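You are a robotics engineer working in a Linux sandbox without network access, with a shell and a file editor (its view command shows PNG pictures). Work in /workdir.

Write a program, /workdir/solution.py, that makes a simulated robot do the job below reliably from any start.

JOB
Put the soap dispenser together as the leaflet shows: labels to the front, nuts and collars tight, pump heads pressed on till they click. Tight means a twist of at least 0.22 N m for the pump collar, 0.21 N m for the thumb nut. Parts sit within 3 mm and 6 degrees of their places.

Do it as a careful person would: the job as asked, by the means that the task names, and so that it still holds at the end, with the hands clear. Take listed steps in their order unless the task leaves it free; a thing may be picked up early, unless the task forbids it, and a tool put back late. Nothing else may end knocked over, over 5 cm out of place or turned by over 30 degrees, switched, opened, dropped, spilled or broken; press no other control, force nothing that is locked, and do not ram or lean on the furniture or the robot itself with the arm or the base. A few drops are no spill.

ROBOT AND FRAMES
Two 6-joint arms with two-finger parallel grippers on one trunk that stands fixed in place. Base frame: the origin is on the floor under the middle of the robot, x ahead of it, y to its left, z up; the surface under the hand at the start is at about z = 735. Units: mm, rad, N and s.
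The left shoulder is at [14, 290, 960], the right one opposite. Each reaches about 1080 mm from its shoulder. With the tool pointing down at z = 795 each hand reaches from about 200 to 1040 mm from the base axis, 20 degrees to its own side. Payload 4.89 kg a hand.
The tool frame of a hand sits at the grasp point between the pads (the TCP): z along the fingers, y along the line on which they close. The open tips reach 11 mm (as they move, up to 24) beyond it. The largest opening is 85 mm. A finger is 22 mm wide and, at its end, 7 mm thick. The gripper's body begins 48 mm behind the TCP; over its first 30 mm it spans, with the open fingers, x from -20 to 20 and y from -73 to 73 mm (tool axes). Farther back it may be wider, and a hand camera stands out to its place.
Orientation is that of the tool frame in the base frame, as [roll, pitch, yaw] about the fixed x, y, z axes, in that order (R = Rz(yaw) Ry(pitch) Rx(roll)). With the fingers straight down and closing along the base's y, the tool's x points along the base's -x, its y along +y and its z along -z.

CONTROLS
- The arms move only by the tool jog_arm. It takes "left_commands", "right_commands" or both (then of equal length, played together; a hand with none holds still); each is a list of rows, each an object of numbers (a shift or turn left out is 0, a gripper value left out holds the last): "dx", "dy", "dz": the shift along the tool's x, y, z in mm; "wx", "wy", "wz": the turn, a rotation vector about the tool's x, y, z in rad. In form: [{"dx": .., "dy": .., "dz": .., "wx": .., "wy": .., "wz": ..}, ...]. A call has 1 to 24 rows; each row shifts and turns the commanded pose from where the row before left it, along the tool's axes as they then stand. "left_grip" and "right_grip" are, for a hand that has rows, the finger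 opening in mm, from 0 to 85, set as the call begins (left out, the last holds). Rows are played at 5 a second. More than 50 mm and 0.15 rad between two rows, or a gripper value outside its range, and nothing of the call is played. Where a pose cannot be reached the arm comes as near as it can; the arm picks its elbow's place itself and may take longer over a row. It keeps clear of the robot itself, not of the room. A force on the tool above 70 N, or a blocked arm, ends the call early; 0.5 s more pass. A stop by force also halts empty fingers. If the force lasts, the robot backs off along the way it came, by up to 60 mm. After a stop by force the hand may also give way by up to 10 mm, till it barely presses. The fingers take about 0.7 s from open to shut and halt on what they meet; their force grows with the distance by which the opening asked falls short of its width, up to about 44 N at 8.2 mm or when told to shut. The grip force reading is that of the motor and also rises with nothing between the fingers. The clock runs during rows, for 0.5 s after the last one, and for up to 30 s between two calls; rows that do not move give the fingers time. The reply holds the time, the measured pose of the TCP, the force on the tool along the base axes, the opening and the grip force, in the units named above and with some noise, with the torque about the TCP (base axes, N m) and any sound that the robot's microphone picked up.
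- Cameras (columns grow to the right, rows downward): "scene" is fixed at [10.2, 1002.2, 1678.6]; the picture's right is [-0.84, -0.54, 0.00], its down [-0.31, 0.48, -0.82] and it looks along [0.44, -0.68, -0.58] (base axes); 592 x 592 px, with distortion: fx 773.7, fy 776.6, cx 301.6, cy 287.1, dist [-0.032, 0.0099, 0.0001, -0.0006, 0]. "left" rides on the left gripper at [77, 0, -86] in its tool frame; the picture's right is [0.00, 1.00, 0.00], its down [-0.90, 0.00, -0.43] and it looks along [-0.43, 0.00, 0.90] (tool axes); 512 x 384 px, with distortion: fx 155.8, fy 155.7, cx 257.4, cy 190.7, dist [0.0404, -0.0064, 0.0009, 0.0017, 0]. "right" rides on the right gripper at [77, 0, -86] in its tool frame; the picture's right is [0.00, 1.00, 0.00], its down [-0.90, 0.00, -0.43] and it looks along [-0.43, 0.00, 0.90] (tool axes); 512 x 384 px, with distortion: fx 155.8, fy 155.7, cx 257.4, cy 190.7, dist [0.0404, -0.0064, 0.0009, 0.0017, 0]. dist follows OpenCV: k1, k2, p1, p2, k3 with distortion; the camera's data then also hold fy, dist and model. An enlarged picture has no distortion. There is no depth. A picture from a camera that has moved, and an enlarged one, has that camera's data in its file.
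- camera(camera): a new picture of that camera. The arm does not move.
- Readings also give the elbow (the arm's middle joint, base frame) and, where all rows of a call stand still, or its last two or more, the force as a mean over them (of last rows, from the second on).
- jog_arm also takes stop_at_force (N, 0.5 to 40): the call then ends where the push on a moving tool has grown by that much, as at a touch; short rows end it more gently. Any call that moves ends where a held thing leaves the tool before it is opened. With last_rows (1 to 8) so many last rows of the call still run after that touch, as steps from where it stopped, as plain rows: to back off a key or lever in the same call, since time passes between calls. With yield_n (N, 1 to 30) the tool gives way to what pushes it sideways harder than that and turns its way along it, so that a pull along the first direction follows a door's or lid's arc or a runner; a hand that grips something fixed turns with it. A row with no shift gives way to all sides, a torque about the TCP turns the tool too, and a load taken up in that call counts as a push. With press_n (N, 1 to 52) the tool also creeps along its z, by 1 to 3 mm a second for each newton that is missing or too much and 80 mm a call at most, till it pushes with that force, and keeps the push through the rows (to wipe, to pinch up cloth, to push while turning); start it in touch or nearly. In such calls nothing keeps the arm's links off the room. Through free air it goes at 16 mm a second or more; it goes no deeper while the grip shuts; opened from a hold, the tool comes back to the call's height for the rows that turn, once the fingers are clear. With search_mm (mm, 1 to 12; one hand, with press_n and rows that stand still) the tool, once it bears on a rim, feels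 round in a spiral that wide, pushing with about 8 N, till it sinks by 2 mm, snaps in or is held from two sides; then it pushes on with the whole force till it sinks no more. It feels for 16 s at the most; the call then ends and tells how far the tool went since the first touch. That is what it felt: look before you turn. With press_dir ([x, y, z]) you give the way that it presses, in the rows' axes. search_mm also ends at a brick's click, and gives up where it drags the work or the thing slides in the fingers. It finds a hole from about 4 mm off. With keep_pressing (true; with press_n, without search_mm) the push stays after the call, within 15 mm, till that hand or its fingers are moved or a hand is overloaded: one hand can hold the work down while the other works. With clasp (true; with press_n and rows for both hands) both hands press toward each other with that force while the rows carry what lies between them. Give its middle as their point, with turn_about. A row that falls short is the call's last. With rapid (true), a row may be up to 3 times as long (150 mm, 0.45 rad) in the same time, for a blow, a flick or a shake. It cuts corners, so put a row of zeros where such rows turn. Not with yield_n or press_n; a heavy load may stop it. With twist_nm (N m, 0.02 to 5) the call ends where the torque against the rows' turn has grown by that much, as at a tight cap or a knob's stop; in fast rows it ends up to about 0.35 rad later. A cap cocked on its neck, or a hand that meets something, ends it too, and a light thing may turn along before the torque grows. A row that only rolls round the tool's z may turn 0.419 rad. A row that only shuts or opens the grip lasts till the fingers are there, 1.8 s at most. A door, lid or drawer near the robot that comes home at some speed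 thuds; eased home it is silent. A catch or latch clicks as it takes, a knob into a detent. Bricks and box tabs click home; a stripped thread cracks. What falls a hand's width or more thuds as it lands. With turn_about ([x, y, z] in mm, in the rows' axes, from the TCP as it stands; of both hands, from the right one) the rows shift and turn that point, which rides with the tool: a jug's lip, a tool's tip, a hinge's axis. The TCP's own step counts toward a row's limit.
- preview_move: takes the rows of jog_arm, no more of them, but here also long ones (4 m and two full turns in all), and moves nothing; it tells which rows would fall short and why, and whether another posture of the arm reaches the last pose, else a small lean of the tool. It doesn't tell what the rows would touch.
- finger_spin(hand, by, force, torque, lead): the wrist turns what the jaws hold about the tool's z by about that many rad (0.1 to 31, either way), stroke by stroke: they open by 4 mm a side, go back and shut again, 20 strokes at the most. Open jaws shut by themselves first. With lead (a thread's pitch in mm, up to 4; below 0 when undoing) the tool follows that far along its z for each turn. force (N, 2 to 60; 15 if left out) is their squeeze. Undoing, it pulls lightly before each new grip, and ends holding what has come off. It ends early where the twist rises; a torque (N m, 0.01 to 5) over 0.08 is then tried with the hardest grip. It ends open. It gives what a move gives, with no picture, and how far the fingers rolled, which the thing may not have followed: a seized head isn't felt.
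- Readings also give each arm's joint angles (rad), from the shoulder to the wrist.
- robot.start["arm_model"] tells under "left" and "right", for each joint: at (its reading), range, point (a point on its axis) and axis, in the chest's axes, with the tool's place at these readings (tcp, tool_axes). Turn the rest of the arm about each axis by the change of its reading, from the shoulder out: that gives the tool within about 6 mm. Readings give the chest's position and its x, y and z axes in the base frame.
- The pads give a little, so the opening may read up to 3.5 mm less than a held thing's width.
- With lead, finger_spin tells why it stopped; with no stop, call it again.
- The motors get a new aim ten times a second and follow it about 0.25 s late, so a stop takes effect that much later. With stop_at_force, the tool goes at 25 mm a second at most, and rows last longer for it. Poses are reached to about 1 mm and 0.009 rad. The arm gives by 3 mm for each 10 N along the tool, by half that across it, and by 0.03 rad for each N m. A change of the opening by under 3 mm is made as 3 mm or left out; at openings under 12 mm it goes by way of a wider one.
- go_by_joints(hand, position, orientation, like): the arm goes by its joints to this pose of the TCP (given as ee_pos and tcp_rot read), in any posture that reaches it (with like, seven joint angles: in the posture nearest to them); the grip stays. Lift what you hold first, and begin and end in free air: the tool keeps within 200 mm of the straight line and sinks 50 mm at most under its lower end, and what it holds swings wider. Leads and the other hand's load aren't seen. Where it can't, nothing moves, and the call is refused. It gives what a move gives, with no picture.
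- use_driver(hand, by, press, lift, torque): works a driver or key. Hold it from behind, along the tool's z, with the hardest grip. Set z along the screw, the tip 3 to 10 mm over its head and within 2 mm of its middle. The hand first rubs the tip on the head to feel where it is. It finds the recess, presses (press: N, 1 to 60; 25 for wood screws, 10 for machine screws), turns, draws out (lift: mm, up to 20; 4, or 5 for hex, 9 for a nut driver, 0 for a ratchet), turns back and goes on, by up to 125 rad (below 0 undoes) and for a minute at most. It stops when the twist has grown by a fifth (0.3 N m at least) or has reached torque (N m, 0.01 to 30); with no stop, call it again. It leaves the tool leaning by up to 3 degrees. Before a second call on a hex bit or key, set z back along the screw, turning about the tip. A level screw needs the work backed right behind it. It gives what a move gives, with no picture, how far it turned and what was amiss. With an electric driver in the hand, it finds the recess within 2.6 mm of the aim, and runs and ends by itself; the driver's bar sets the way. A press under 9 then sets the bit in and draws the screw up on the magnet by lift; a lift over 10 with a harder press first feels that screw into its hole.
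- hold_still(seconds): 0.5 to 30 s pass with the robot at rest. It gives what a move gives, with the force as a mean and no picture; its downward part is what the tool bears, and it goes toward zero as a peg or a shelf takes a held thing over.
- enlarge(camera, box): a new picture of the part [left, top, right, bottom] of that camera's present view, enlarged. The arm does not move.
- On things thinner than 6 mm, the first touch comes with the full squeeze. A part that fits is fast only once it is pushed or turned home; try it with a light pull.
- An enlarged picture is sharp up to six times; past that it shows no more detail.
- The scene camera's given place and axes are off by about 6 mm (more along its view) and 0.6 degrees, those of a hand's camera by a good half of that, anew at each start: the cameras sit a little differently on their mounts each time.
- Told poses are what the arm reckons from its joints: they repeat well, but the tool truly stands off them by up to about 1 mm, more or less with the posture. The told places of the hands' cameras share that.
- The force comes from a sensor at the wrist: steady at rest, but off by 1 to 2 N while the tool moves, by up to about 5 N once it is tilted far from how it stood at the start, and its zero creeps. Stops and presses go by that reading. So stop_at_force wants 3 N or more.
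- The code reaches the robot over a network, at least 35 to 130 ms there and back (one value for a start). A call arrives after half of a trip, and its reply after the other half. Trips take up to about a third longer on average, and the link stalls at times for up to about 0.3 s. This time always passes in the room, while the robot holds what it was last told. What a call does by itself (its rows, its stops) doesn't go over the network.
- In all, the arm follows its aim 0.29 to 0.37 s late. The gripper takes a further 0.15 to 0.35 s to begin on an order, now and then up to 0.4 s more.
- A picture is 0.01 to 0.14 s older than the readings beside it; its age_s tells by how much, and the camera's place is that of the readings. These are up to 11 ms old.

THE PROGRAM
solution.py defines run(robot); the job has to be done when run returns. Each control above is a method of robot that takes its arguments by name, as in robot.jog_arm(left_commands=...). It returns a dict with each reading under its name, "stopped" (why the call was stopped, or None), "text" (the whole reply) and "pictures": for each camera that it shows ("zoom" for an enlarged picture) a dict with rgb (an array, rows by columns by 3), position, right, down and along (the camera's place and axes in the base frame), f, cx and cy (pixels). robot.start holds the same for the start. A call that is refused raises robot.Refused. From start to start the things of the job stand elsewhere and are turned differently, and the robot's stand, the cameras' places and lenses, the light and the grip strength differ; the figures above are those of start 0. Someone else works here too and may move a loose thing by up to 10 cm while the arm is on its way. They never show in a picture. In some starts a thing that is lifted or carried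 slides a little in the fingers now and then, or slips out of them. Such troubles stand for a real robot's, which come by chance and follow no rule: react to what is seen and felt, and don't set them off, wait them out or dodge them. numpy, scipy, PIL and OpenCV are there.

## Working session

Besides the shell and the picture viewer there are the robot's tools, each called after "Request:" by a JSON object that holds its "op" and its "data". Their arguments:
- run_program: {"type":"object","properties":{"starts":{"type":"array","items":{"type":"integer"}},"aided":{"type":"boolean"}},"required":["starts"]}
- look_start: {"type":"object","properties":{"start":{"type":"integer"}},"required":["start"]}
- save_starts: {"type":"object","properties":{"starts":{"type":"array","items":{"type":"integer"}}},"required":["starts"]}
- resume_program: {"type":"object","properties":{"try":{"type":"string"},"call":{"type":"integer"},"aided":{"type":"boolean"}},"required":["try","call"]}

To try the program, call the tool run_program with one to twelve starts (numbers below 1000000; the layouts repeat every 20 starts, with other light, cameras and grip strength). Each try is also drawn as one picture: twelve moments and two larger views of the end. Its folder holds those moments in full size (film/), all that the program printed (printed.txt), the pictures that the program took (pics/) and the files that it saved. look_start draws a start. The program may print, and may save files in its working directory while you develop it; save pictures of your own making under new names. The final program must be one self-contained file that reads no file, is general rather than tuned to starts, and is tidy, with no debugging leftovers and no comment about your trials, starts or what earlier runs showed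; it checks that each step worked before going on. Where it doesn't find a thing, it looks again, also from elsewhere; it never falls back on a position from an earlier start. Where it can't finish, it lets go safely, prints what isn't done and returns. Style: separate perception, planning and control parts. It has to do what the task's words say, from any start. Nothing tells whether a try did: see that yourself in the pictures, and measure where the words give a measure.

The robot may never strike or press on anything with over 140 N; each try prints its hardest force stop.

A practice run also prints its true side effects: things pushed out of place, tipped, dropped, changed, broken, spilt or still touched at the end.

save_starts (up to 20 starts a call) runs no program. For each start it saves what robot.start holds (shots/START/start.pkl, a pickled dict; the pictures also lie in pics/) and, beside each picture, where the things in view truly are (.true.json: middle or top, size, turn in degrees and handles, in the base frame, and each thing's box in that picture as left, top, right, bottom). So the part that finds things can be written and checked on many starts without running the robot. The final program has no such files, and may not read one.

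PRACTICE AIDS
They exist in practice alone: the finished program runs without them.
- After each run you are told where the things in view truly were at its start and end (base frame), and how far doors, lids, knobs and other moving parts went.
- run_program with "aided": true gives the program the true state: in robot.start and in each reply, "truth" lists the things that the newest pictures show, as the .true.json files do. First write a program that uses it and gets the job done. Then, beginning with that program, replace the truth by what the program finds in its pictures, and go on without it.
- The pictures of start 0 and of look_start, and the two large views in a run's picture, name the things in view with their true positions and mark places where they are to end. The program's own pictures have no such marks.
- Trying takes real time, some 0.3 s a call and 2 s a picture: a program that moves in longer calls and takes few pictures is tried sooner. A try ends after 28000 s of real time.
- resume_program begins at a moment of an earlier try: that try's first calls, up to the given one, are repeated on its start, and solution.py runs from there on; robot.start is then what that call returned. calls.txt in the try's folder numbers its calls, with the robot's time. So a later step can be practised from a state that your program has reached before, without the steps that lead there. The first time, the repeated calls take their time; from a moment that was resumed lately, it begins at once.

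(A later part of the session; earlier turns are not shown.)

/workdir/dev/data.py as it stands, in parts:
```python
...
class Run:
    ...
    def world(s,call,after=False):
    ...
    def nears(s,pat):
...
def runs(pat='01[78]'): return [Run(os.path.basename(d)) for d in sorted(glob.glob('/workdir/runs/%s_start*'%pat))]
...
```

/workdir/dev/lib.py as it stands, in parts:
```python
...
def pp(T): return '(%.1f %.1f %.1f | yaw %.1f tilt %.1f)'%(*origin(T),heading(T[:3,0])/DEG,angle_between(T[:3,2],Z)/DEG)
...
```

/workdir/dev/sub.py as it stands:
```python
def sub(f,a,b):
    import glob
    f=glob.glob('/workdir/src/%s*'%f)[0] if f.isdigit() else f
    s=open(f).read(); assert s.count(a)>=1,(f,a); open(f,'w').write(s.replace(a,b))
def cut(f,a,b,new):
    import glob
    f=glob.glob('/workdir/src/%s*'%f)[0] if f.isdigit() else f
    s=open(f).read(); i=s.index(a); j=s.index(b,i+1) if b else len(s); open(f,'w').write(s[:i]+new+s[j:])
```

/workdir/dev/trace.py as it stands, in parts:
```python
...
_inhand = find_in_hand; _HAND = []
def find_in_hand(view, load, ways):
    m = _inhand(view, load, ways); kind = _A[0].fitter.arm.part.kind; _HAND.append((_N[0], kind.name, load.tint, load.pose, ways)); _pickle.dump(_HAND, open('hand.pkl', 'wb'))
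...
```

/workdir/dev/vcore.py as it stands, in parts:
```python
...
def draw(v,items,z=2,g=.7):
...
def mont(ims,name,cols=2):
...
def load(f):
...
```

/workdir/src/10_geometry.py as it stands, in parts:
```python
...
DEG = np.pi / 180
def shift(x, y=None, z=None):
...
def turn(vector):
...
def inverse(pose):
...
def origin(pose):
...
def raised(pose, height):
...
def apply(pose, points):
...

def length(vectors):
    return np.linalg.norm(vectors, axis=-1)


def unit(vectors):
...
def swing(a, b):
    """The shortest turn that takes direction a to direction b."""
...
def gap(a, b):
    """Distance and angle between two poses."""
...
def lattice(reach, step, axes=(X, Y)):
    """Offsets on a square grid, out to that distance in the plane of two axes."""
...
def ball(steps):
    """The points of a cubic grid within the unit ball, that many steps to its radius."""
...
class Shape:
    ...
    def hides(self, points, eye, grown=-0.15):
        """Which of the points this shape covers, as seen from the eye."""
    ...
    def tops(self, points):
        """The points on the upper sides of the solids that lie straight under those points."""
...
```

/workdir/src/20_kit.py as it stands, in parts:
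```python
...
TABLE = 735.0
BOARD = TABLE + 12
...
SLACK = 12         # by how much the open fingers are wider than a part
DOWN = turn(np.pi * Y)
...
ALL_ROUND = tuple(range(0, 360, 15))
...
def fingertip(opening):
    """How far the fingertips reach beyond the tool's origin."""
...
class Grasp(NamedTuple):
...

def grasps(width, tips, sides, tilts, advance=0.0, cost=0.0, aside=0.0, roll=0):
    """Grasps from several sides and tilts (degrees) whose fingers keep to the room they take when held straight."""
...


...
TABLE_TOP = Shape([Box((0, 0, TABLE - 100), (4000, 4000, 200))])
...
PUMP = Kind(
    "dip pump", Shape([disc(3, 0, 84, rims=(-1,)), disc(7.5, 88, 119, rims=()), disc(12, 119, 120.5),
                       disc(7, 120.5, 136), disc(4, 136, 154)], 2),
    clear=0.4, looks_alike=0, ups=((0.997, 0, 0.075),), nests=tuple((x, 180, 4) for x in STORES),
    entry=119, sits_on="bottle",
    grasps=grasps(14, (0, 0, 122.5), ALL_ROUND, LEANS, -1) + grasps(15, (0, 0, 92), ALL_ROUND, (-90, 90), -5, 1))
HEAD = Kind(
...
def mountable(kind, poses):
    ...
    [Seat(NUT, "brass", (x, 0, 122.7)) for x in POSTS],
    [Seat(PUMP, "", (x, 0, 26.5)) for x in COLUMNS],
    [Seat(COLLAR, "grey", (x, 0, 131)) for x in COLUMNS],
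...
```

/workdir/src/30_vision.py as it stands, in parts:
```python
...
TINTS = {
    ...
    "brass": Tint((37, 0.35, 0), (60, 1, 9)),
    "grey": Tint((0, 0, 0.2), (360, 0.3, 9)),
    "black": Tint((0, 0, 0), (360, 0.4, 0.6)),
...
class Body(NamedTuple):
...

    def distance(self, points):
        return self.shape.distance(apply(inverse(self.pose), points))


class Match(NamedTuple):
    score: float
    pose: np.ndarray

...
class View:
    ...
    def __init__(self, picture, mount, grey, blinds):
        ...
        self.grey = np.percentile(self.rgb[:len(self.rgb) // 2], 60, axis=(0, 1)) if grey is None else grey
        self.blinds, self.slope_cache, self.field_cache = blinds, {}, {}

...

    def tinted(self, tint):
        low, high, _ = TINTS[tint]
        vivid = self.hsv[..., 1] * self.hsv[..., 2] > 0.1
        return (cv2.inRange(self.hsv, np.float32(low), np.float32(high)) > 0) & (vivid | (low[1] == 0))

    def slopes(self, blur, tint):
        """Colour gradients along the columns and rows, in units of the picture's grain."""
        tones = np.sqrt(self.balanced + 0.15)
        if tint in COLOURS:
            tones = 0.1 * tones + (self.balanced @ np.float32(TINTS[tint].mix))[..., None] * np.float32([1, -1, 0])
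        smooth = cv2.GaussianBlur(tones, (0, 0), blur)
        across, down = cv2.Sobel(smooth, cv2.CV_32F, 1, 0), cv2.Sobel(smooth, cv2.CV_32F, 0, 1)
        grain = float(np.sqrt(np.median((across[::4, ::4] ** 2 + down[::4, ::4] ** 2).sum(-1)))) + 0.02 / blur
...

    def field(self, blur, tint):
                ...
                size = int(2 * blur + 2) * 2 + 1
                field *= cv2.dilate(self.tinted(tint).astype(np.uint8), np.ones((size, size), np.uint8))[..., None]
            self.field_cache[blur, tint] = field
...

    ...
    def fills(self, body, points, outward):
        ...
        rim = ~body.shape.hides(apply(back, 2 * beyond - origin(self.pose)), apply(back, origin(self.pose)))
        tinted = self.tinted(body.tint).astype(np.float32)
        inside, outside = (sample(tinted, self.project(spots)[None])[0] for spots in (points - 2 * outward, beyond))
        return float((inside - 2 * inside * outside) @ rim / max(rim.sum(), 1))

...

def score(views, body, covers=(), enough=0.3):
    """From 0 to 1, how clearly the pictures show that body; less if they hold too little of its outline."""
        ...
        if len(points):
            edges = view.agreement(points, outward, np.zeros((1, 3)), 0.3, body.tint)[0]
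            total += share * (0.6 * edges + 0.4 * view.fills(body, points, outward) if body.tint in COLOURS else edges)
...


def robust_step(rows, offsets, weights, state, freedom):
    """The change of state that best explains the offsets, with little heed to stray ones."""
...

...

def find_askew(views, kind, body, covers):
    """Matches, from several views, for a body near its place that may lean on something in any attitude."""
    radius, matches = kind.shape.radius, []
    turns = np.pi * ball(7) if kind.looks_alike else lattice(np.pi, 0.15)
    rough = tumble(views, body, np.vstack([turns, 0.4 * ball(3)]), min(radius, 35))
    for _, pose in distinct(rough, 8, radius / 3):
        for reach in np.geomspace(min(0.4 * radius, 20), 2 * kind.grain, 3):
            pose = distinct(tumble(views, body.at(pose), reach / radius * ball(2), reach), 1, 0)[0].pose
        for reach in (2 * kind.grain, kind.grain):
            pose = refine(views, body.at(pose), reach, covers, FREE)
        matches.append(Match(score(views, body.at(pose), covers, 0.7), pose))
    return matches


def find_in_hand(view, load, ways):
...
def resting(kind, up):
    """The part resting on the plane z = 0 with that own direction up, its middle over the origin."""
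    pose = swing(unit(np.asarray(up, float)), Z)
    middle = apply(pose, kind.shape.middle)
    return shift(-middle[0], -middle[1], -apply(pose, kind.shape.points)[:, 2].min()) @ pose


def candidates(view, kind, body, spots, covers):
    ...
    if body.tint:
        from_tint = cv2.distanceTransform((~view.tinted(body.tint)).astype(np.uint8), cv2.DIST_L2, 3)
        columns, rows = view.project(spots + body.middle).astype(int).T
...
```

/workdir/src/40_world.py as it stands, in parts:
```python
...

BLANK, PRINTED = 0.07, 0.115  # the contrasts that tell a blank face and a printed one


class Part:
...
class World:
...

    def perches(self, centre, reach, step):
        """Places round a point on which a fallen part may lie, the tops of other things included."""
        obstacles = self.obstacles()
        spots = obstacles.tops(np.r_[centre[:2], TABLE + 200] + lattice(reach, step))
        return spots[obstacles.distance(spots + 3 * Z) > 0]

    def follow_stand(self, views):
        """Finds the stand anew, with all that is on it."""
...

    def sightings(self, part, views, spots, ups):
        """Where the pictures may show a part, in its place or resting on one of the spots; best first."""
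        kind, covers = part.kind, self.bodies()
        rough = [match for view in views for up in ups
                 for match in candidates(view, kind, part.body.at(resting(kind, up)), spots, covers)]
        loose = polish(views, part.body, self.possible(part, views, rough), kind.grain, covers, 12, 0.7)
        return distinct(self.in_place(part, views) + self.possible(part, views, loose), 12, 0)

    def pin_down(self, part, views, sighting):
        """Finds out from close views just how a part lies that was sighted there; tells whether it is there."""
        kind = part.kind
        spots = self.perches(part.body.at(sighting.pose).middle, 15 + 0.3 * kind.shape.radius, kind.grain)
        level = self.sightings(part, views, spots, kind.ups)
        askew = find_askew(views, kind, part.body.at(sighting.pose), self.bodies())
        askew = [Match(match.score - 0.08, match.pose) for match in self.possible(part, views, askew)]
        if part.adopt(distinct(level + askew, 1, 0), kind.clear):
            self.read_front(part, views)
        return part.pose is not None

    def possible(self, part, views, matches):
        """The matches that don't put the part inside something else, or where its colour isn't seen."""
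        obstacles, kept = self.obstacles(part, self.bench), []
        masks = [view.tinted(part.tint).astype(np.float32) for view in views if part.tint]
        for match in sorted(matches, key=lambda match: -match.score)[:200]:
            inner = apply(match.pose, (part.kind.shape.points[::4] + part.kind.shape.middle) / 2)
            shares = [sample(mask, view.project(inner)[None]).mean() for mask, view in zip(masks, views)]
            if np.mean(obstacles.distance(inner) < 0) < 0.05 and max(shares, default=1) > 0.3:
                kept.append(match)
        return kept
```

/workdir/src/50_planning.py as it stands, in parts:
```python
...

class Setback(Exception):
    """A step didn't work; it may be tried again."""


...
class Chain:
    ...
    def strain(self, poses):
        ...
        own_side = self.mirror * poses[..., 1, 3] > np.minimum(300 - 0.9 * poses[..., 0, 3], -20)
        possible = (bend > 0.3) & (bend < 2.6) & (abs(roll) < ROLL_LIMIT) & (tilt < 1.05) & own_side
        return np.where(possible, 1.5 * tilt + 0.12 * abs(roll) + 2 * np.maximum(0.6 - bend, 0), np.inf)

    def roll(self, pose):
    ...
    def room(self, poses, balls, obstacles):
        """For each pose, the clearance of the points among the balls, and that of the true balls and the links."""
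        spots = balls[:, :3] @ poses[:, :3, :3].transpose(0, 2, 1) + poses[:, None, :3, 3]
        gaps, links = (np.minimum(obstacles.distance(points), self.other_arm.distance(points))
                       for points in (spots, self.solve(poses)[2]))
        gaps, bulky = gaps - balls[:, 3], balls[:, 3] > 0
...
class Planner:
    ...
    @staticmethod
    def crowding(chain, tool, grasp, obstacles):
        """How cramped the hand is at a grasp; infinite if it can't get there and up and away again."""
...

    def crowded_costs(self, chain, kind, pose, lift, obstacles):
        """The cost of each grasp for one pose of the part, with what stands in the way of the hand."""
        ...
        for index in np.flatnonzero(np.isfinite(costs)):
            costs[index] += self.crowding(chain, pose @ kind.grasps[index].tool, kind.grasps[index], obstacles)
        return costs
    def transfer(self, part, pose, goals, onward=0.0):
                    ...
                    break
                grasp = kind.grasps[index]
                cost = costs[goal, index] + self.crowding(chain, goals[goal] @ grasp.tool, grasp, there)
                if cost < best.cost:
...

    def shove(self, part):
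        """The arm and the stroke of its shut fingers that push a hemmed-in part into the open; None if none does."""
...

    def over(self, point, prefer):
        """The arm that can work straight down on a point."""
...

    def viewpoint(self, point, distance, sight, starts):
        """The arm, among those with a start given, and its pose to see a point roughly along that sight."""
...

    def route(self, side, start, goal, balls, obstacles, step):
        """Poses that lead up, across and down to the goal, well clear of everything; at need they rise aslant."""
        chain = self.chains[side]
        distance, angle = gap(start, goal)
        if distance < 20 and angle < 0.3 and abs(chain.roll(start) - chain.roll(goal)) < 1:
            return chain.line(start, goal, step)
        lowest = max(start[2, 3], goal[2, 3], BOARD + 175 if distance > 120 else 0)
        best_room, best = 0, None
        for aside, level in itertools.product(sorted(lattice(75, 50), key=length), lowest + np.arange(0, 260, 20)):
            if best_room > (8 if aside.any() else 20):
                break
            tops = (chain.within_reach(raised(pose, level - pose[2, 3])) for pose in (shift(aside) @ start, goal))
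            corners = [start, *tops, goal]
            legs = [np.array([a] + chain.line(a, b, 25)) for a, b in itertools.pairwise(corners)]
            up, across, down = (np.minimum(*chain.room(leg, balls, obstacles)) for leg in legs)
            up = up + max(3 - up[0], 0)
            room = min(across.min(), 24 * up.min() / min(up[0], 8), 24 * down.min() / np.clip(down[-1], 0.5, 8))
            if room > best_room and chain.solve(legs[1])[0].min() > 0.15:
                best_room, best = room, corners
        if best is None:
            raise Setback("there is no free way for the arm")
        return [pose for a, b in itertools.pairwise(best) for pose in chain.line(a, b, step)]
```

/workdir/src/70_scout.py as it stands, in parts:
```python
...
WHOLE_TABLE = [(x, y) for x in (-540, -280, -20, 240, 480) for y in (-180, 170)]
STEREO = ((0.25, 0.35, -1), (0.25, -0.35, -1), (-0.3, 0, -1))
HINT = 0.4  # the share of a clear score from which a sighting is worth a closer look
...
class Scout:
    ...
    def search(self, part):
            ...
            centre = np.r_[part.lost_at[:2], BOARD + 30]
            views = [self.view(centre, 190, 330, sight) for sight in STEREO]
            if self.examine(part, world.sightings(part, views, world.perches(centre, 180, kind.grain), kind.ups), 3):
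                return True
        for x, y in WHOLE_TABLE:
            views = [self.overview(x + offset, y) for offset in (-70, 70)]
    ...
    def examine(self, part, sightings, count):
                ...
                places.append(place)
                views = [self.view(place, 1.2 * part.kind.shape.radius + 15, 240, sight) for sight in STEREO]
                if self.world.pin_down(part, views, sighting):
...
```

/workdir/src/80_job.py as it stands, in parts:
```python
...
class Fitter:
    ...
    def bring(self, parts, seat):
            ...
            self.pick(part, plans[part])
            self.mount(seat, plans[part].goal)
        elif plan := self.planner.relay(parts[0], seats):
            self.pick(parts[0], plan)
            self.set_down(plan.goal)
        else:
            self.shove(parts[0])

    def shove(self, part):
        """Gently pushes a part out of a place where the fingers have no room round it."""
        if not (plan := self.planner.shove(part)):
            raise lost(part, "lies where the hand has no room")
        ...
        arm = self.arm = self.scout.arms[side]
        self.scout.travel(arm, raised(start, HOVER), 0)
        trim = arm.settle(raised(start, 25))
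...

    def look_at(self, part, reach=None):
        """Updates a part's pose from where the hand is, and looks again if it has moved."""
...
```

```bash
cd /workdir && cat > /tmp/e5.py <<'EOF'
exec(open('/workdir/dev/sub.py').read())
sub('30','''    "grey": Tint(''','''    "white": Tint((0, 0, 0.35), (360, 0.28, 9)),
    "grey": Tint(''')
sub('20','Seat(PUMP, "", ','Seat(PUMP, "white", ')
sub('30',"def robust_step(",'''def certainty(views, body, covers):
    """The score of a body that several views have to show, and whose colour has to fill its outline."""
    filled = [np.ones(1)]
    for view in views:
        points, outward, _ = view.outline(body, covers)
        if body.tint and len(points):
            filled.append(view.tint_at(body.tint, points - 1.5 * outward))
    return score(views, body, covers, 1.1) * min(np.concatenate(filled).mean() / 0.7, 1)


def robust_step(''')
sub('30',"""        tinted = self.tinted(body.tint).astype(np.float32)
        inside, outside = (sample(tinted, self.project(spots)[None])[0] for spots in (points - 2 * outward, beyond))
""","""        inside, outside = (self.tint_at(body.tint, spots) for spots in (points - 2 * outward, beyond))
""")
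cut('30',"    def tinted(self, tint):","    def slopes",'''    def tinted(self, tint):
        """Is 1 where the picture has that tint, else 0."""
        if tint not in self.tint_cache:
            low, high, _ = TINTS[tint]
            vivid = (self.hsv[..., 1] * self.hsv[..., 2] > 0.1) | (low[1] == 0)
            self.tint_cache[tint] = np.uint8(vivid & (cv2.inRange(self.hsv, np.float32(low), np.float32(high)) > 0))
        return self.tint_cache[tint]

    def tint_at(self, tint, points):
        return sample(self.tinted(tint), self.project(points)[None])[0].astype(float)

''')
sub('30',"self.blinds, self.slope_cache, self.field_cache = blinds, {}, {}","self.blinds, self.tint_cache, self.slope_cache, self.field_cache = blinds, {}, {}, {}")
sub('30',"cv2.dilate(self.tinted(tint).astype(np.uint8), ","cv2.dilate(self.tinted(tint), ")
sub('30',"(~view.tinted(body.tint)).astype(np.uint8)","1 - view.tinted(body.tint)")
sub('30',"its middle over the origin","its bulk over the origin")
sub('30',"""    middle = apply(pose, kind.shape.middle)
    return shift(-middle[0], -middle[1], -apply(pose, kind.shape.points)[:, 2].min()) @ pose
""","""    points = apply(pose, kind.shape.points)
    return shift(*-points[:, :2].mean(0), -points[:, 2].min()) @ pose
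""")
sub('30',"    def distance(self, points):\n        return self.shape.distance(apply(inverse(self.pose), points))\n",'''    def distance(self, points):
        return self.shape.distance(apply(inverse(self.pose), points))

    def overhang(self, pose):
        """How far the body, moved to that pose, reaches out of the room that it takes now."""
        return float(self.distance(self.at(pose).points).max())
''')
cut('40',"    def perches(","    def follow_stand",'''    def perches(self, centre, reach, step):
        """Places round a point on which a fallen part may lie, the tops of other things included."""
        supports = merged([Body(TABLE_TOP, np.eye(4)), *self.bodies()[1:]])
        spots = supports.tops(np.r_[centre[:2], TABLE + 200] + lattice(reach, step))
        return spots[self.obstacles().distance(spots + 3 * Z) > 0]

''')
cut('40',"    def sightings(",None,'''    def sightings(self, part, views, spots, ups):
        """Where the pictures may show a part, in its place or resting on one of the spots; best first."""
        kind, covers = part.kind, self.bodies()
        rough = [match for view in views for up in ups
                 for match in candidates(view, kind, part.body.at(resting(kind, up)), spots, covers)]
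        rough = [Match(certainty(views, part.body.at(pose), covers, kind.grain), pose)
                 for _, pose in self.possible(part, views, rough)]
        loose = self.possible(part, views, polish(views, part.body, rough, kind.grain, covers, 12))
        return distinct([Match(certainty(views, part.body.at(pose), covers), pose)
                         for _, pose in self.in_place(part, views) + loose], 12, 0)

    def pin_down(self, part, views, sighting):
        """Finds out from close views just how a part lies that was sighted there; tells whether it is there."""
        kind, body, covers = part.kind, part.body.at(sighting.pose), self.bodies()
        spots = self.perches(body.points.mean(0), 15 + 0.3 * kind.shape.radius, kind.grain)
        level = self.sightings(part, views, spots, kind.ups)
        matches = level[:1]
        for _, pose in self.possible(part, views, find_askew(views, kind, body, covers)):
            same = [match.pose for match in level if body.at(pose).overhang(match.pose) < 2.5]
            matches.append(Match(certainty(views, body.at(pose), covers) - 0.05 * (not same), (*same, pose)[0]))
        if part.adopt(distinct(matches, 1, 0), CERTAIN):
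            self.read_front(part, views)
        return part.pose is not None

    def possible(self, part, views, matches):
        """The matches that don't put the part inside something else, or where its colour isn't seen."""
        obstacles, kept = self.obstacles(part, self.bench), []
        for match in sorted(matches, key=lambda match: -match.score)[:300]:
            body = part.body.at(match.pose)
            inner = (body.points[::4] + body.middle) / 2
            shares = [view.tint_at(part.tint, inner).mean() for view in views if part.tint]
            sunk = (obstacles.distance(inner) < 0) | (inner[:, 2] < self.level(inner))
            if sunk.mean() < 0.05 and max(shares, default=1) > 0.3:
                kept.append(match)
        return kept
''')
sub('30',"def certainty(views, body, covers):","def certainty(views, body, covers, blur=0.3):")
sub('30',"return score(views, body, covers, 1.1) *","return score(views, body, covers, min(0.4 * len(views), 1.1), blur) *")
sub('30',"def score(views, body, covers=(), enough=0.3):","def score(views, body, covers=(), enough=0.3, blur=0.3):")
sub('30',"np.zeros((1, 3)), 0.3, body.tint)","np.zeros((1, 3)), blur, body.tint)")
sub('40',"and a printed one\n","and a printed one\nCERTAIN = 0.45                # the score from which close views show a part for certain\n")
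cut('70',"STEREO = ","HINT =","")
sub('70',"views = [self.view(centre, 190, 330, sight) for sight in STEREO]","views = [self.view(centre, 190, 330, sight) for sight in STEREO[:3]]")
sub('70',"                views = [self.view(place, 1.2 * part.kind.shape.radius + 15, 240, sight) for sight in STEREO]","                radius = 1.2 * part.kind.shape.radius + 15\n                views = [self.view(place, radius, 240, sight) for sight in self.planner.clear_sights(place)]")
sub('50',"\n\nclass Setback","STEREO = unit(np.array([(0.25, 0.35, -1), (0.25, -0.35, -1), (-0.3, 0, -1), (0.8, 0.3, -1), (0.8, -0.3, -1),\n                        (0, 0.9, -1), (0, -0.9, -1), (0.8, 0.9, -1), (0.8, -0.9, -1)]))  # sights onto the table\n\n\nclass Setback")
sub('50',"    def viewpoint(",'''    def clear_sights(self, point):
        """Three sights, well apart, along which little hides a point."""
        things = self.world.things()
        return sorted(STEREO, key=lambda sight: things.hides(point + 5 * Z + lattice(15, 15), point - 240 * sight).sum())[:3]

    def viewpoint(''')
sub('50',"(tilt < 1.05) & own_side\n","(tilt < 1.05) & own_side\n        possible &= poses[..., 0, 3] > HOME[0] - 30\n")
EOF
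python3 /tmp/e5.py; cat > dev/t12.py <<'EOF'
exec(open('/workdir/dev/data.py').read())
def near(r,call,n): return [r.view(c) for c in sorted(k for k in r.files if k<=call)[-n:]]
for name,call,mid in (('026_start121',583,(777,-188,812)),('026_start106',450,(705,-117,876))):
    r=Run(name); w=r.world(call); st=r.states[max(c for c in r.states if c<=call)][0]
    part,d=next((p,d) for p,d in zip(w.parts,st[2:]) if p.pose is None); part.lost_at=d['lost_at']; views=near(r,call,3); t=time.time()
    a=distinct(find_askew(views,PUMP,part.body.at(shift(np.array(mid)-77*Z)),w.bodies()),1,0)[0]; b=part.body.at(a.pose)
    print('lost',part.lost_at,'true',a.score,certainty(views,b,w.bodies()),certainty(views,b,w.bodies(),1.6),b.middle,pp(a.pose),time.time()-t)
    for ups in (PUMP.ups,[(np.sin(.55),0,np.cos(.55))])[:2 if call==583 else 1]:
        ms=w.sightings(part,views,w.perches(part.lost_at,180,PUMP.grain),ups)
        print([(round(m.score,2),part.body.at(m.pose).middle.round()) for m in ms[:4]],time.time()-t)
EOF
python3 dev/t12.py
```

```text
lost [ 814.44 -184.56 1040.01] true 0.3901961363765709 0.3901961363765709 0.38769451048133907 [ 777.05 -192.62  798.57] (729.8 -187.7 738.0 | yaw -0.6 tilt 38.1) 9.820449352264404
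[(0.35, array([795., -33., 767.])), (0.28, array([ 860., -319.,  879.])), (0.27, array([797., -90., 767.])), (0.27, array([797., -78., 767.]))] 60.1290340423584
[(0.48, array([788., -24., 826.])), (np.float64(0.43), array([785., -42., 860.])), (0.42, array([ 780., -190.,  814.])), (0.4, array([ 780., -187.,  814.]))] 91.4517560005188
lost [ 703.37 -148.39 1019.3 ] true 0.32103773951530457 0.32103773951530457 0.3298872957626979 [ 724.57 -122.87  879.07] (703.9 -160.3 943.1 | yaw -33.8 tilt 146.3) 9.678449153900146
[(0.46, array([ 706., -116.,  878.])), (0.39, array([667., -23., 878.])), (0.3, array([ 707., -117.,  878.])), (0.27, array([ 692., -123.,  878.]))] 49.45475149154663
```

```bash
cd /workdir && cat > dev/t12.py <<'EOF'
exec(open('/workdir/dev/data.py').read())
def near(r,call,n): return [r.view(c) for c in sorted(k for k in r.files if k<=call)[-n:]]
ims=[]
for name,call,mid,ups in (('026_start121',583,(777,-188,812),[(np.sin(.55),0,np.cos(.55))]),('026_start121',583,(788,-24,826),[(np.sin(.55),0,np.cos(.55))]),('026_start106',450,(695,-117,876),PUMP.ups)):
    r=Run(name); w=r.world(call); st=r.states[max(c for c in r.states if c<=call)][0]
    part,d=next((p,d) for p,d in zip(w.parts,st[2:]) if p.pose is None); part.lost_at=d['lost_at']; views=near(r,call,3); t=time.time()
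    m=w.sightings(part,views,w.perches(np.array(mid),40,PUMP.grain),ups)[0]; b=part.body.at(m.pose)
    for reach in (3.2,1.6): b=b.at(refine(views,b,reach,w.bodies(),FREE))
    A=distinct(find_askew(views,PUMP,part.body.at(m.pose),w.bodies()),3,0)
    print(m.score,certainty(views,b,w.bodies()),b.middle,pp(b.pose),[(round(a.score,2),part.body.at(a.pose).middle.round()) for a in A],w.obstacles().distance(b.points).min())
    ims+=[draw(v,[b],1,.7,w.bodies()) for v in views[:2]]
mont(ims[::2]+ims[1::2],'/workdir/viz/a.png')
EOF
python3 dev/t12.py
```

```text
0.41694498402160285 0.48375619828151695 [ 778.44 -189.72  810.49] (737.9 -189.4 745.0 | yaw 179.5 tilt 31.8) [(0.24, array([ 777., -199.,  808.])), (0.23, array([ 777., -201.,  804.])), (0.23, array([ 769., -198.,  819.]))] -3.5198974609375
0.4086945283763499 0.4303595852268208 [788.87   2.94 812.88] (795.6 -60.3 769.5 | yaw -76.2 tilt 55.7) [(0.48, array([790., -13., 801.])), (0.43, array([782., -38., 845.])), (0.42, array([793.,  -6., 775.]))] 0.16337871551513672
0.45990513591295656 0.5789524223054608 [ 705.64 -115.98  876.77] (778.2 -92.1 867.2 | yaw 17.5 tilt 82.8) [(0.35, array([ 707., -112.,  890.])), (0.35, array([724., -80., 884.])), (0.31, array([ 716., -139.,  905.]))] 0.42724609375
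```

View /workdir/viz/a.png

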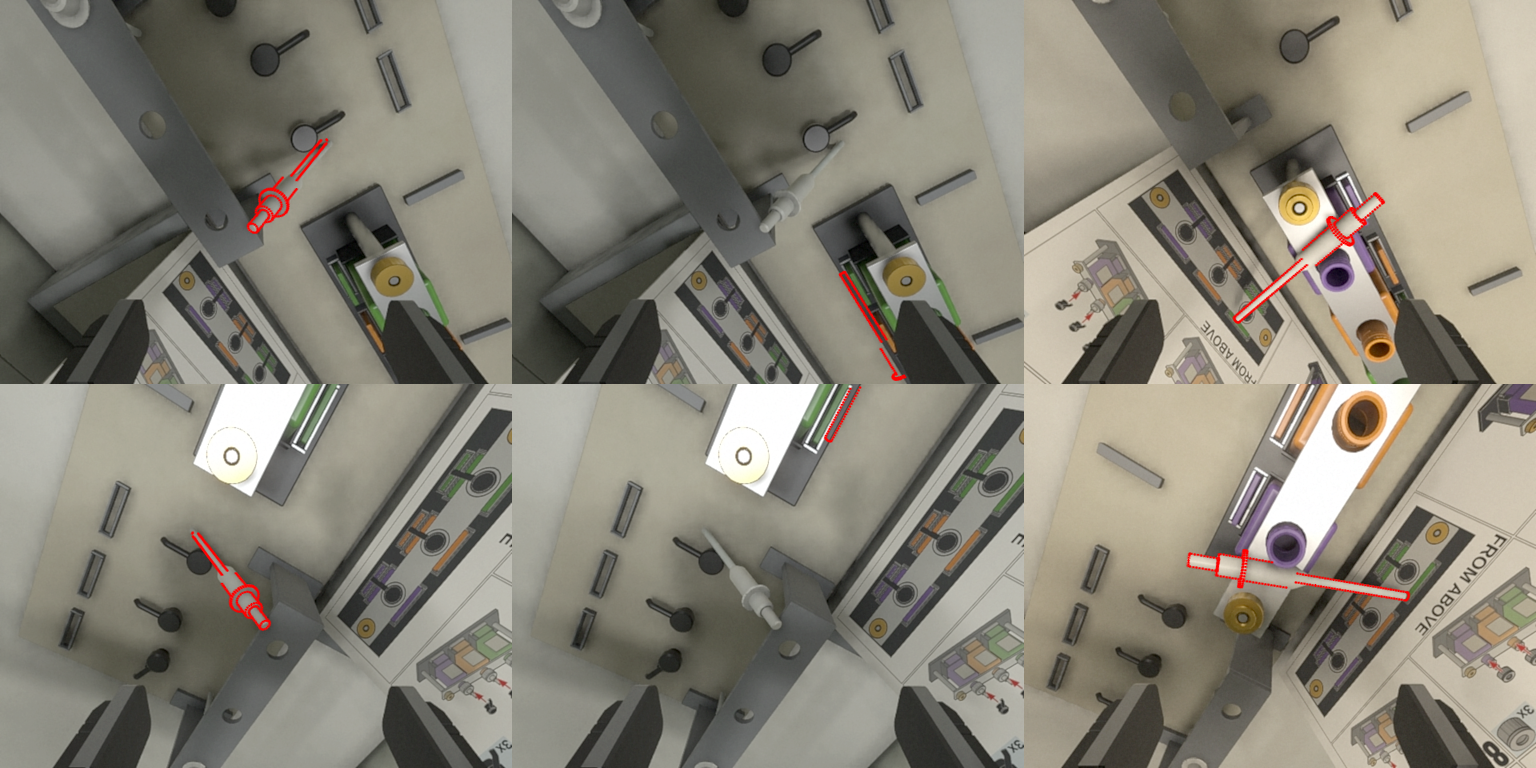

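```bash
cd /workdir && cat > /tmp/e6.py <<'EOF'
exec(open('/workdir/dev/sub.py').read())
cut('30',"def find_askew","def find_in_hand",'''def find_askew(views, kind, body, covers):
    """Matches, from several views, for a body near its place that may lean on something in any attitude."""
    radius, poses = kind.shape.radius, [body.pose]
    turns = np.pi * ball(7) if kind.looks_alike else lattice(np.pi, 0.15)
    for _, pose in distinct(tumble(views, body, np.vstack([turns, 0.4 * ball(3)]), min(radius, 30)), 8, radius / 3):
        for reach in np.geomspace(min(0.4 * radius, 14), 2 * kind.grain, 3):
            pose = distinct(tumble(views, body.at(pose), reach / radius * ball(2), reach), 1, 0)[0].pose
        poses.append(pose)
    for reach in np.array([3, 2, 1]) * kind.grain:
        poses = [refine(views, body.at(pose), reach, covers, FREE) for pose in poses]
    return [Match(certainty(views, body.at(pose), covers), pose) for pose in poses]


''')
cut('40',"        for _, pose in self.possible(part, views, find_askew","        if part.adopt(distinct(matches",'''        for sureness, pose in self.possible(part, views, find_askew(views, kind, body, covers)):
            same = [match.pose for match in level if body.at(pose).overhang(match.pose) < 2.5]
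            matches.append(Match(sureness, same[0]) if same else Match(sureness - 0.05, pose))
''')
sub('40',"CERTAIN = 0.45 ","CERTAIN = 0.43 ")
cut('70',"            if self.examine(part, world.sightings(part, views, world.perches","        for x, y in WHOLE_TABLE",'''            spots = world.perches(centre, 180, kind.grain)
            if any(self.examine(part, world.sightings(part, views, spots, ups), 3) for ups in (kind.ups, LEANING)):
                return True
''')
sub('70',"HINT = ","LEANING = [turn(angle * X)[:3, 2] for angle in np.radians((30, 60, 120, 150))]  # own directions that point up\nHINT = ")
cut('50',"    def shove(","    def over(",'''    def strokes(self, part, way):
        """Poses of the shut hand, upright or leaning, from which it would push a part that way."""
        body, tips = part.body, hand_balls(0)[:, :3]
        hands = np.array([turn(lean) @ turn(yaw * Z) @ DOWN @ shift(-fingertip(0) * Z)
                          for lean in lattice(1, 0.45) for yaw in np.radians(ALL_ROUND[::2])])
        bottom, *_, top = np.sort(body.points[:, 2])
        heights = np.linspace(bottom + 1.5, min(top - 3, bottom + 25), 4)
        poses = np.vstack([shift(*body.points[:, :2].mean(0), height) @ hands for height in heights])
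        touching = np.ones(len(poses), bool)
        while touching.any():
            poses[touching, :3, 3] -= 4 * unit(way)
            touching[touching] = body.distance(spread(poses[touching], tips[::2])).min(1) < 2
        return poses

    def shove(self, part):
        """The arm and the stroke of its shut fingers that push a hemmed-in part into the open; None if none does."""
        points, obstacles, things = part.body.points, self.world.obstacles(part), self.world.things(part)
        ways = [SHOVE * turn(yaw * Z)[:3, 0] for yaw in np.radians(ALL_ROUND)]
        ways = [way for way in ways if obstacles.distance(points + np.linspace([way / 4], [way], 4)).min() > -2]
        column = points + np.linspace([0 * Z], [120 * Z], 3)
        for way in sorted(ways, key=lambda way: -np.log(np.clip(things.distance(column + way), 5, 90)).mean()):
            starts = self.strokes(part, way)
            ends, sides = shift(way) @ starts, list(self.chains)
            costs = np.array([chain.strain(starts) + chain.strain(ends) for chain in self.chains.values()])
            costs += (starts @ shift(fingertip(0) * Z))[:, 2, 3] / 5
            for arm, index in zip(*np.unravel_index(cheapest(costs), costs.shape)):
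                stroke = starts[index], ends[index]
                if all(np.isfinite(self.crowding(self.chains[sides[arm]], pose, SHUT, obstacles)) for pose in stroke):
                    return sides[arm], *stroke
        return None

''')
sub('50',"spots = balls[:, :3] @ poses[:, :3, :3].transpose(0, 2, 1) + poses[:, None, :3, 3]\n        gaps, links = (np.minimum(obstacles.distance(points), self.other_arm.distance(points))\n                       for points in (spots, ","gaps, links = (np.minimum(obstacles.distance(points), self.other_arm.distance(points))\n                       for points in (spread(poses, balls[:, :3]), ")
sub('10',"def length(",'''def spread(poses, points):
    """The points as each of several poses carries them."""
    return points @ poses[:, :3, :3].transpose(0, 2, 1) + poses[:, None, :3, 3]


def length(''')
sub('20',"def grasps(width","SHUT = Grasp(np.eye(4), -SLACK, 0, 0)  # the fingers stay shut\n\n\ndef grasps(width")
cut('80',"        self.scout.travel(arm, raised(start, HOVER), 0)","    def look_at",'''        self.scout.travel(arm, start @ shift(-HOVER * Z), 0)
        trim = arm.settle(start @ shift(-(HOVER - 10) * Z))
        arm.feel(trim @ start, 6, 5)
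        arm.feel(trim @ end, 6, 3)
        part.lose(part.body.middle)
        arm.move(arm.aim @ shift(-HOVER * Z), 15)

''')
EOF
python3 /tmp/e6.py; cat > dev/t13.py <<'EOF'
exec(open('/workdir/dev/data.py').read())
st=pickle.load(open('/workdir/shots/0/start.pkl','rb'))
chains={s:Chain(st['arm_model'][s],shift(st['chest position'])) for s in ('left','right')}
for name,kind in (('026_start116',HEAD),('026_start117',HEAD),('026_start106',PUMP),('026_start121',PUMP)):
    r=Run(name); call=int(next(l for l in r.lines if l.startswith('SHOVE')).split()[1][1:]); w=r.world(call); pl=Planner(w,chains)
    seat=next(s for s in SEATS if s.kind is kind and all(p.seat!=s for p in w.parts)); p=next(p for p in w.parts_for(seat) if p.pose is not None); seats=equivalents(kind,w.seat_pose(seat))
    if '106' in name: p.pose=shift(778.2,-92.1,867.2)@swing(Z,unit(np.array([705.64-778.2,-115.98+92.1,876.77-867.2])))
    if '121' in name: p.pose=shift(737.9,-189.4,746)@swing(Z,unit(np.array([778.44-737.9,-.3,810.49-745])))
    for k in range(5):
        t=time.time(); q=(mountable(kind,p.pose) and pl.transfer(p,p.pose,seats)) or pl.relay(p,seats)
        if q: print(name,'grasp',q.cost,pp(q.goal),time.time()-t); break
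        s=pl.shove(p)
        if not s: print(name,'none',time.time()-t); break
        print(name,p.body.middle,s[0],pp(s[1]),origin(s[2]-s[1]),time.time()-t); p.pose=shift(.85*origin(s[2]-s[1]))@p.pose
EOF
python3 dev/t13.py
```

```text
026_start116 none 8.565770864486694
026_start117 grasp 21.374549410733035 (426.0 0.7 748.0 | yaw -60.0 tilt 90.0) 2.8309757709503174Traceback (most recent call last):
  File "/workdir/dev/t13.py", line 6, in <module>
    seat=next(s for s in SEATS if s.kind is kind and all(p.seat!=s for p in w.parts)); p=next(p for p in w.parts_for(seat) if p.pose is not None); seats=equivalents(kind,w.seat_pose(seat))
                                                                                         ~~~~^^^^^^^^^^^^^^^^^^^^^^^^^^^^^^^^^^^^^^^^^^^^^^^^^^^^
StopIteration
```

```bash
cd /workdir && sed -i 's/seat=next(s for s in SEATS if s.kind is kind and all(p.seat!=s for p in w.parts)); p=next(p for p in w.parts_for(seat) if p.pose is not None)/seat=next(s for s in SEATS if s.kind is kind and all(p.seat!=s for p in w.parts)); p=min(w.parts_for(seat),key=lambda p:1e4 if p.pose is None else gap(p.pose,w.seat_pose(seat))[0])/; s/print(name,.grasp.,/print(name,p.body.middle,"grasp",/' dev/t13.py; python3 dev/t13.py; cat > /tmp/d.py <<'EOF'
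exec(open('/workdir/dev/t13.py').read().split("    if '106'")[0].replace(",('026_start117',HEAD),('026_start106',PUMP),('026_start121',PUMP)",","))
ob=w.obstacles(p); pts=p.body.points; print(pp(p.pose),pts.min(0),pts.max(0),ob.distance(pts).min())
ch=chains['right']
for yaw in range(0,360,30):
    way=SHOVE*turn(yaw*DEG*Z)[:3,0]; S=pl.strokes(p,way); f,b=ch.room(S,hand_balls(0),ob); s=np.isfinite(ch.strain(S)); ok=(f>.3)&(b>0)&s
    print(yaw,'%.1f'%ob.distance(pts+np.linspace([way/4],[way],4)).min(),(f>.3).sum(),(b>0).sum(),s.sum(),ok.sum(),sum(np.isfinite(pl.crowding(ch,T,SHUT,ob)) for T in S[ok]),sum(np.isfinite(pl.crowding(ch,T,SHUT,ob)+pl.crowding(ch,shift(way)@T,SHUT,ob)) for T in S[ok]))
EOF
python3 /tmp/d.py
```

```text
026_start116 none 8.487163066864014
026_start117 [ 606.67 -317.27  760.05] grasp 21.374549410733035 (426.0 0.7 748.0 | yaw -60.0 tilt 90.0) 2.769299030303955
026_start106 [ 705.63 -115.98  876.77] grasp 7.264491149637163 (715.4 -250.7 751.0 | yaw -105.7 tilt 0.0) 1.2839112281799316
026_start121 [ 778.43 -189.7   811.47] grasp 4.967383265294252 (840.4 -207.3 751.0 | yaw 14.9 tilt 0.0) 0.8528401851654053
(795.3 -294.9 770.0 | yaw -84.5 tilt 180.0) [ 782.25 -307.89  747.  ] [ 838.76 -281.92  770.  ] 0.00054931640625
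0 0.0 400 95 536 45 34 0
30 0.0 400 77 535 32 24 0
60 0.0 400 57 535 26 21 0
90 0.0 400 39 533 21 0 0
120 0.0 400 22 532 11 0 0
150 0.0 406 24 499 10 3 0
180 0.0 538 57 459 17 11 0
210 0.0 434 49 489 24 15 0
240 0.0 400 27 520 14 0 0
270 0.0 400 29 532 16 0 0
300 0.0 400 50 532 26 11 0
330 0.0 400 75 535 37 23 0
```

```bash
cd /workdir && cat > /tmp/e7.py <<'EOF'
exec(open('/workdir/dev/sub.py').read())
cut('50',"    def crowding(","    def crowded_costs",'''    def crowding(chain, tool, grasp, obstacles, lift=np.inf):
        """How cramped the hand is at a grasp; infinite if it can't come down and in, or rise from it by the lift."""
        depths = (fingertip(grasp.opening - SLACK) - fingertip(grasp.opening), -HOVER / 2, -HOVER)
        poses, balls = np.array([tool @ shift(depth * Z) for depth in depths]), hand_balls(grasp.opening)
        fingers, bulk = (gaps.min() for gaps in chain.room(poses, balls, obstacles))
        if fingers > 0.3 and bulk > 0:
            above = [raised(pose, min(height, most))
                     for pose, most in ((tool, lift), (poses[-1], np.inf)) for height in (25, 50, 75, 100)]
            bulk = min(bulk, chain.room(np.array(above), balls, obstacles)[1].min())
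        return 2 / (fingers + 1) + 8 / (bulk + 3) if fingers > 0.3 and bulk > 0 else np.inf

''')
sub('50',"            costs[index] += self.crowding(chain, pose @ kind.grasps[index].tool, kind.grasps[index], obstacles)","            grasp = kind.grasps[index]\n            costs[index] += self.crowding(chain, pose @ grasp.tool, grasp, obstacles, lift)")
sub('50',"""                stroke = starts[index], ends[index]
                if all(np.isfinite(self.crowding(self.chains[sides[arm]], pose, SHUT, obstacles)) for pose in stroke):
""","""                chain, stroke = self.chains[sides[arm]], (starts[index], ends[index])
                if all(np.isfinite(self.crowding(chain, pose, SHUT, obstacles, 0)) for pose in stroke):
""")
cut('50',"    def route(",None,'''    def route(self, side, start, goal, balls, obstacles, step):
        """Poses that lead up, across and down to the goal, well clear of everything; at need they back out first."""
        chain = self.chains[side]
        distance, angle = gap(start, goal)
        if distance < 20 and angle < 0.3 and abs(chain.roll(start) - chain.roll(goal)) < 1:
            return chain.line(start, goal, step)
        exits = [start @ shift(-back * Z) for back in (0, 50, 100)] + [shift(40 * way) @ start for way in (-X, X, -Y, Y)]
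        best_room, best = 0, None
        for out, rise in itertools.product(exits, range(0, 260, 20)):
            if best_room > (20 if out is exits[0] else 8):
                break
            level = rise + max(out[2, 3], goal[2, 3], BOARD + 175 if distance > 120 else 0)
            corners = [start, out, *(chain.within_reach(raised(p, level - p[2, 3])) for p in (out, goal)), goal]
            legs = [np.array([a] + chain.line(a, b, 20)) for a, b in itertools.pairwise(corners)]
            *leaving, across, down = (np.minimum(*chain.room(leg, balls, obstacles)) for leg in legs)
            up = np.concatenate(leaving) + max(3 - leaving[0][0], 0)
            room = min(across.min(), 24 * up.min() / min(up[0], 8), 24 * down.min() / np.clip(down[-1], 0.5, 8))
            if room > best_room and chain.solve(legs[2])[0].min() > 0.15:
                best_room, best = room, corners[out is exits[0]:]
        if best is None:
            raise Setback("there is no free way for the arm")
        return [pose for a, b in itertools.pairwise(best) for pose in chain.line(a, b, step)]
''')
EOF
python3 /tmp/e7.py; python3 - <<'EOF'
s=open('/workdir/dev/t13.py').read()
s=s.replace("for name,kind in (('026_start116',HEAD),('026_start117',HEAD),('026_start106',PUMP),('026_start121',PUMP)):","for name,kind,at in (('026_start116',HEAD,(810,-293)),('026_start116',HEAD,(723,-149)),('026_start117',HEAD,(736,-225))):")
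s=s.replace("    if '106' in name","    p.pose=next(d['pose'] for c in sorted(r.states) for d in r.states[c][0][-3:] if d['pose'] is not None and length(Body(HEAD.shape,d['pose']).middle[:2]-at)<9 and d['pose'][2,3]>745)\n    if '106' in name")
open('/workdir/dev/t13.py','w').write(s)
EOF
python3 dev/t13.py
```

```text
026_start116 [ 810.51 -293.47  758.5 ] grasp 36.203851778273304 (571.5 0.9 770.0 | yaw -30.0 tilt 180.0) 4.043039083480835
026_start116 [ 724.11 -149.31  756.18] right (723.9 -133.3 784.2 | yaw -117.5 tilt 154.2) [-19.8 -19.8   0. ] 1.3057849407196045
026_start116 [ 707.28 -166.14  756.18] grasp 10.070253539226401 (583.4 12.7 747.0 | yaw -60.0 tilt 0.0) 1.4430036544799805
026_start117 none 4.777254104614258
```

```bash
cd /workdir && cat > /tmp/e8.py <<'EOF'
exec(open('/workdir/dev/sub.py').read())
cut('80',"            self.mount(seat, plans[part].goal)","    def shove",'''            self.mount(seat, plans[part].goal)
            return
        for part in parts:
            if plan := self.planner.relay(part, seats):
                self.pick(part, plan)
                self.set_down(plan.goal)
                return
        self.shove(parts[0])

''')
EOF
python3 /tmp/e8.py; cat > dev/t14.py <<'EOF'
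"""survey offline, and the pump's scores with its tint"""
exec(open('/workdir/dev/data.py').read())
for r in runs(sys.argv[1]):
    first=int(next(l for l in r.lines if l.startswith('PICK')).split()[1][1:]); w0=r.world(first); w=World(); w.bench.pose=w0.bench.pose; w.bar.pose=w0.bar.pose
    views=[r.view(c) for c in sorted(r.files)[14:18]]; t=time.time(); out=[]
    class S: world=w
    for p in w.missing:
        ms=Scout.usual_sightings(S,p,views); ok=p.adopt(ms,1.1*p.kind.clear)
        e=min(length(q.body.middle-p.body.at(ms[0].pose).middle) for q in (w0.stand,*w0.parts) if q.kind is p.kind and q.pose is not None)
        out.append('%s%.0f%s%s'%(p.kind.name.split()[-1][0],100*ms[0].score,'' if ok else '!','' if e<3 else '(e%.0f)'%e))
    D=[]
    for n in r.nears('dip pump'):
        if n['score']<.3: continue
        v=r.view(n['call']); ww=r.world(n['call']); cov=[b for b in ww.bodies() if b.shape is not PUMP.shape]
        D.append((score([v],Body(PUMP.shape,n['pose'],'white'),cov),score([v],Body(PUMP.shape,n['pose']),cov)))
    D=np.array(D or [(0,0)]); print(r.name[9:],' '.join(out),'%.0fs'%(time.time()-t),'pump min',D.min(0),'loss %.2f'%(D[:,1]-D[:,0]).max())
EOF
(python3 dev/t14.py 025 > /tmp/a.txt 2>&1 & python3 dev/t14.py 026 > /tmp/b.txt 2>&1; wait); cat /tmp/a.txt /tmp/b.txt
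```

```text
Traceback (most recent call last):
  File "/workdir/dev/t14.py", line 9, in <module>
    e=min(length(q.body.middle-p.body.at(ms[0].pose).middle) for q in (w0.stand,*w0.parts) if q.kind is p.kind and q.pose is not None)
  File "/workdir/dev/t14.py", line 9, in <genexpr>
    e=min(length(q.body.middle-p.body.at(ms[0].pose).middle) for q in (w0.stand,*w0.parts) if q.kind is p.kind and q.pose is not None)
                                         ~~^^^
IndexError: list index out of range
Traceback (most recent call last):
  File "/workdir/dev/t14.py", line 9, in <module>
    e=min(length(q.body.middle-p.body.at(ms[0].pose).middle) for q in (w0.stand,*w0.parts) if q.kind is p.kind and q.pose is not None)
  File "/workdir/dev/t14.py", line 9, in <genexpr>
    e=min(length(q.body.middle-p.body.at(ms[0].pose).middle) for q in (w0.stand,*w0.parts) if q.kind is p.kind and q.pose is not None)
                                         ~~^^^
IndexError: list index out of range
```

```bash
cd /workdir && sed -i 's/views=\[r.view(c) for c in sorted(r.files)\[14:18\]\]/views=[r.view(sorted(r.files)[i]) for i in (7,8,9,17)]/' dev/t14.py; (python3 dev/t14.py 025 > /tmp/a.txt 2>&1 & python3 dev/t14.py 026 > /tmp/b.txt 2>&1; wait); cat /tmp/a.txt /tmp/b.txt
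```

```text
112 s64 p67 p65 p63 b71 b78 b61 h90 h90 h81 t76 t73 t85 c85 c73 c72 n91 n64 29s pump min [0.5 0.5] loss 0.00
113 s64 p65 p61 p61 b67 b89 b48 h90 h89 h84 t74 t70 t82 c82 c70 c70 n88 n65 30s pump min [0.57 0.57] loss 0.00
118 s62 p68 p66 p60 b59 b86 b78 h90 h90 h74 t67 t67 t86 c83 c69 c66 n91 n75 29s pump min [0.54 0.54] loss 0.00
119 s60 p70 p67 p66 b67 b83 b46 h91 h87 h82 t78 t64 t85 c83 c72 c67 n91 n65 33s pump min [0.48 0.48] loss 0.00
121 s66 p71 p62 p59 b92 b90 b90 h91 h85 h82 t69 t73 t81 c82 c70 c66 n85 n68 30s pump min [0 0] loss 0.00
125 s56 p67 p65 p60 b57 b66 b36! h90 h90 h82 t72 t77 t80 c79 c68 c62 n81 n63 33s pump min [0.54 0.54] loss 0.00
130 s61 p63 p62 p59 b64 b79 b71 h90 h87 h78 t69 t61 t86 c82 c68 c68 n69 n63 32s pump min [0.26 0.26] loss 0.01
135 s60 p66 p62 p61 b78 b82 b62 h88 h87 h76 t72 t68 t85 c86 c76 c71 n93 n67 31s pump min [0.43 0.43] loss 0.00
104 s68 p70 p66 p65 b78 b76 b69 h91 h91 h85 t71 t64 t86 c80 c72 c64 n70 n48! 33s pump min [0.52 0.52] loss 0.00
106 s65 p65 p65 p57 b64 b85 b47 h90 h87 h85 t56 t75 t81 c82 c68 c67 n64 n59 31s pump min [0.24 0.39] loss 0.16
116 s63 p63 p63 p62 b60 b87 b55 h83 h76 h70 t71 t75 t76 c81 c74 c71 n65 n54! 31s pump min [0.53 0.53] loss 0.01
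117 s60 p66 p66 p59 b57 b71 b60 h91 h90 h87 t77 t68 t88 c85 c70 c65 n83 n75 30s pump min [0.58 0.58] loss 0.01
118 s63 p67 p66 p62 b62 b87 b79 h90 h90 h73 t69 t69 t85 c82 c70 c65 n91 n74 30s pump min [0.54 0.54] loss 0.00
121 s66 p71 p65 p59 b91 b87 b90 h91 h85 h84 t69 t71 t83 c82 c70 c65 n80 n66 30s pump min [0.62 0.62] loss 0.00
```

```bash
cd /workdir && python3 dev/t10.py 0 | grep -c "NO"; python3 dev/build.py; rm -rf src_027; cp -r src src_027
```

```text
0
```

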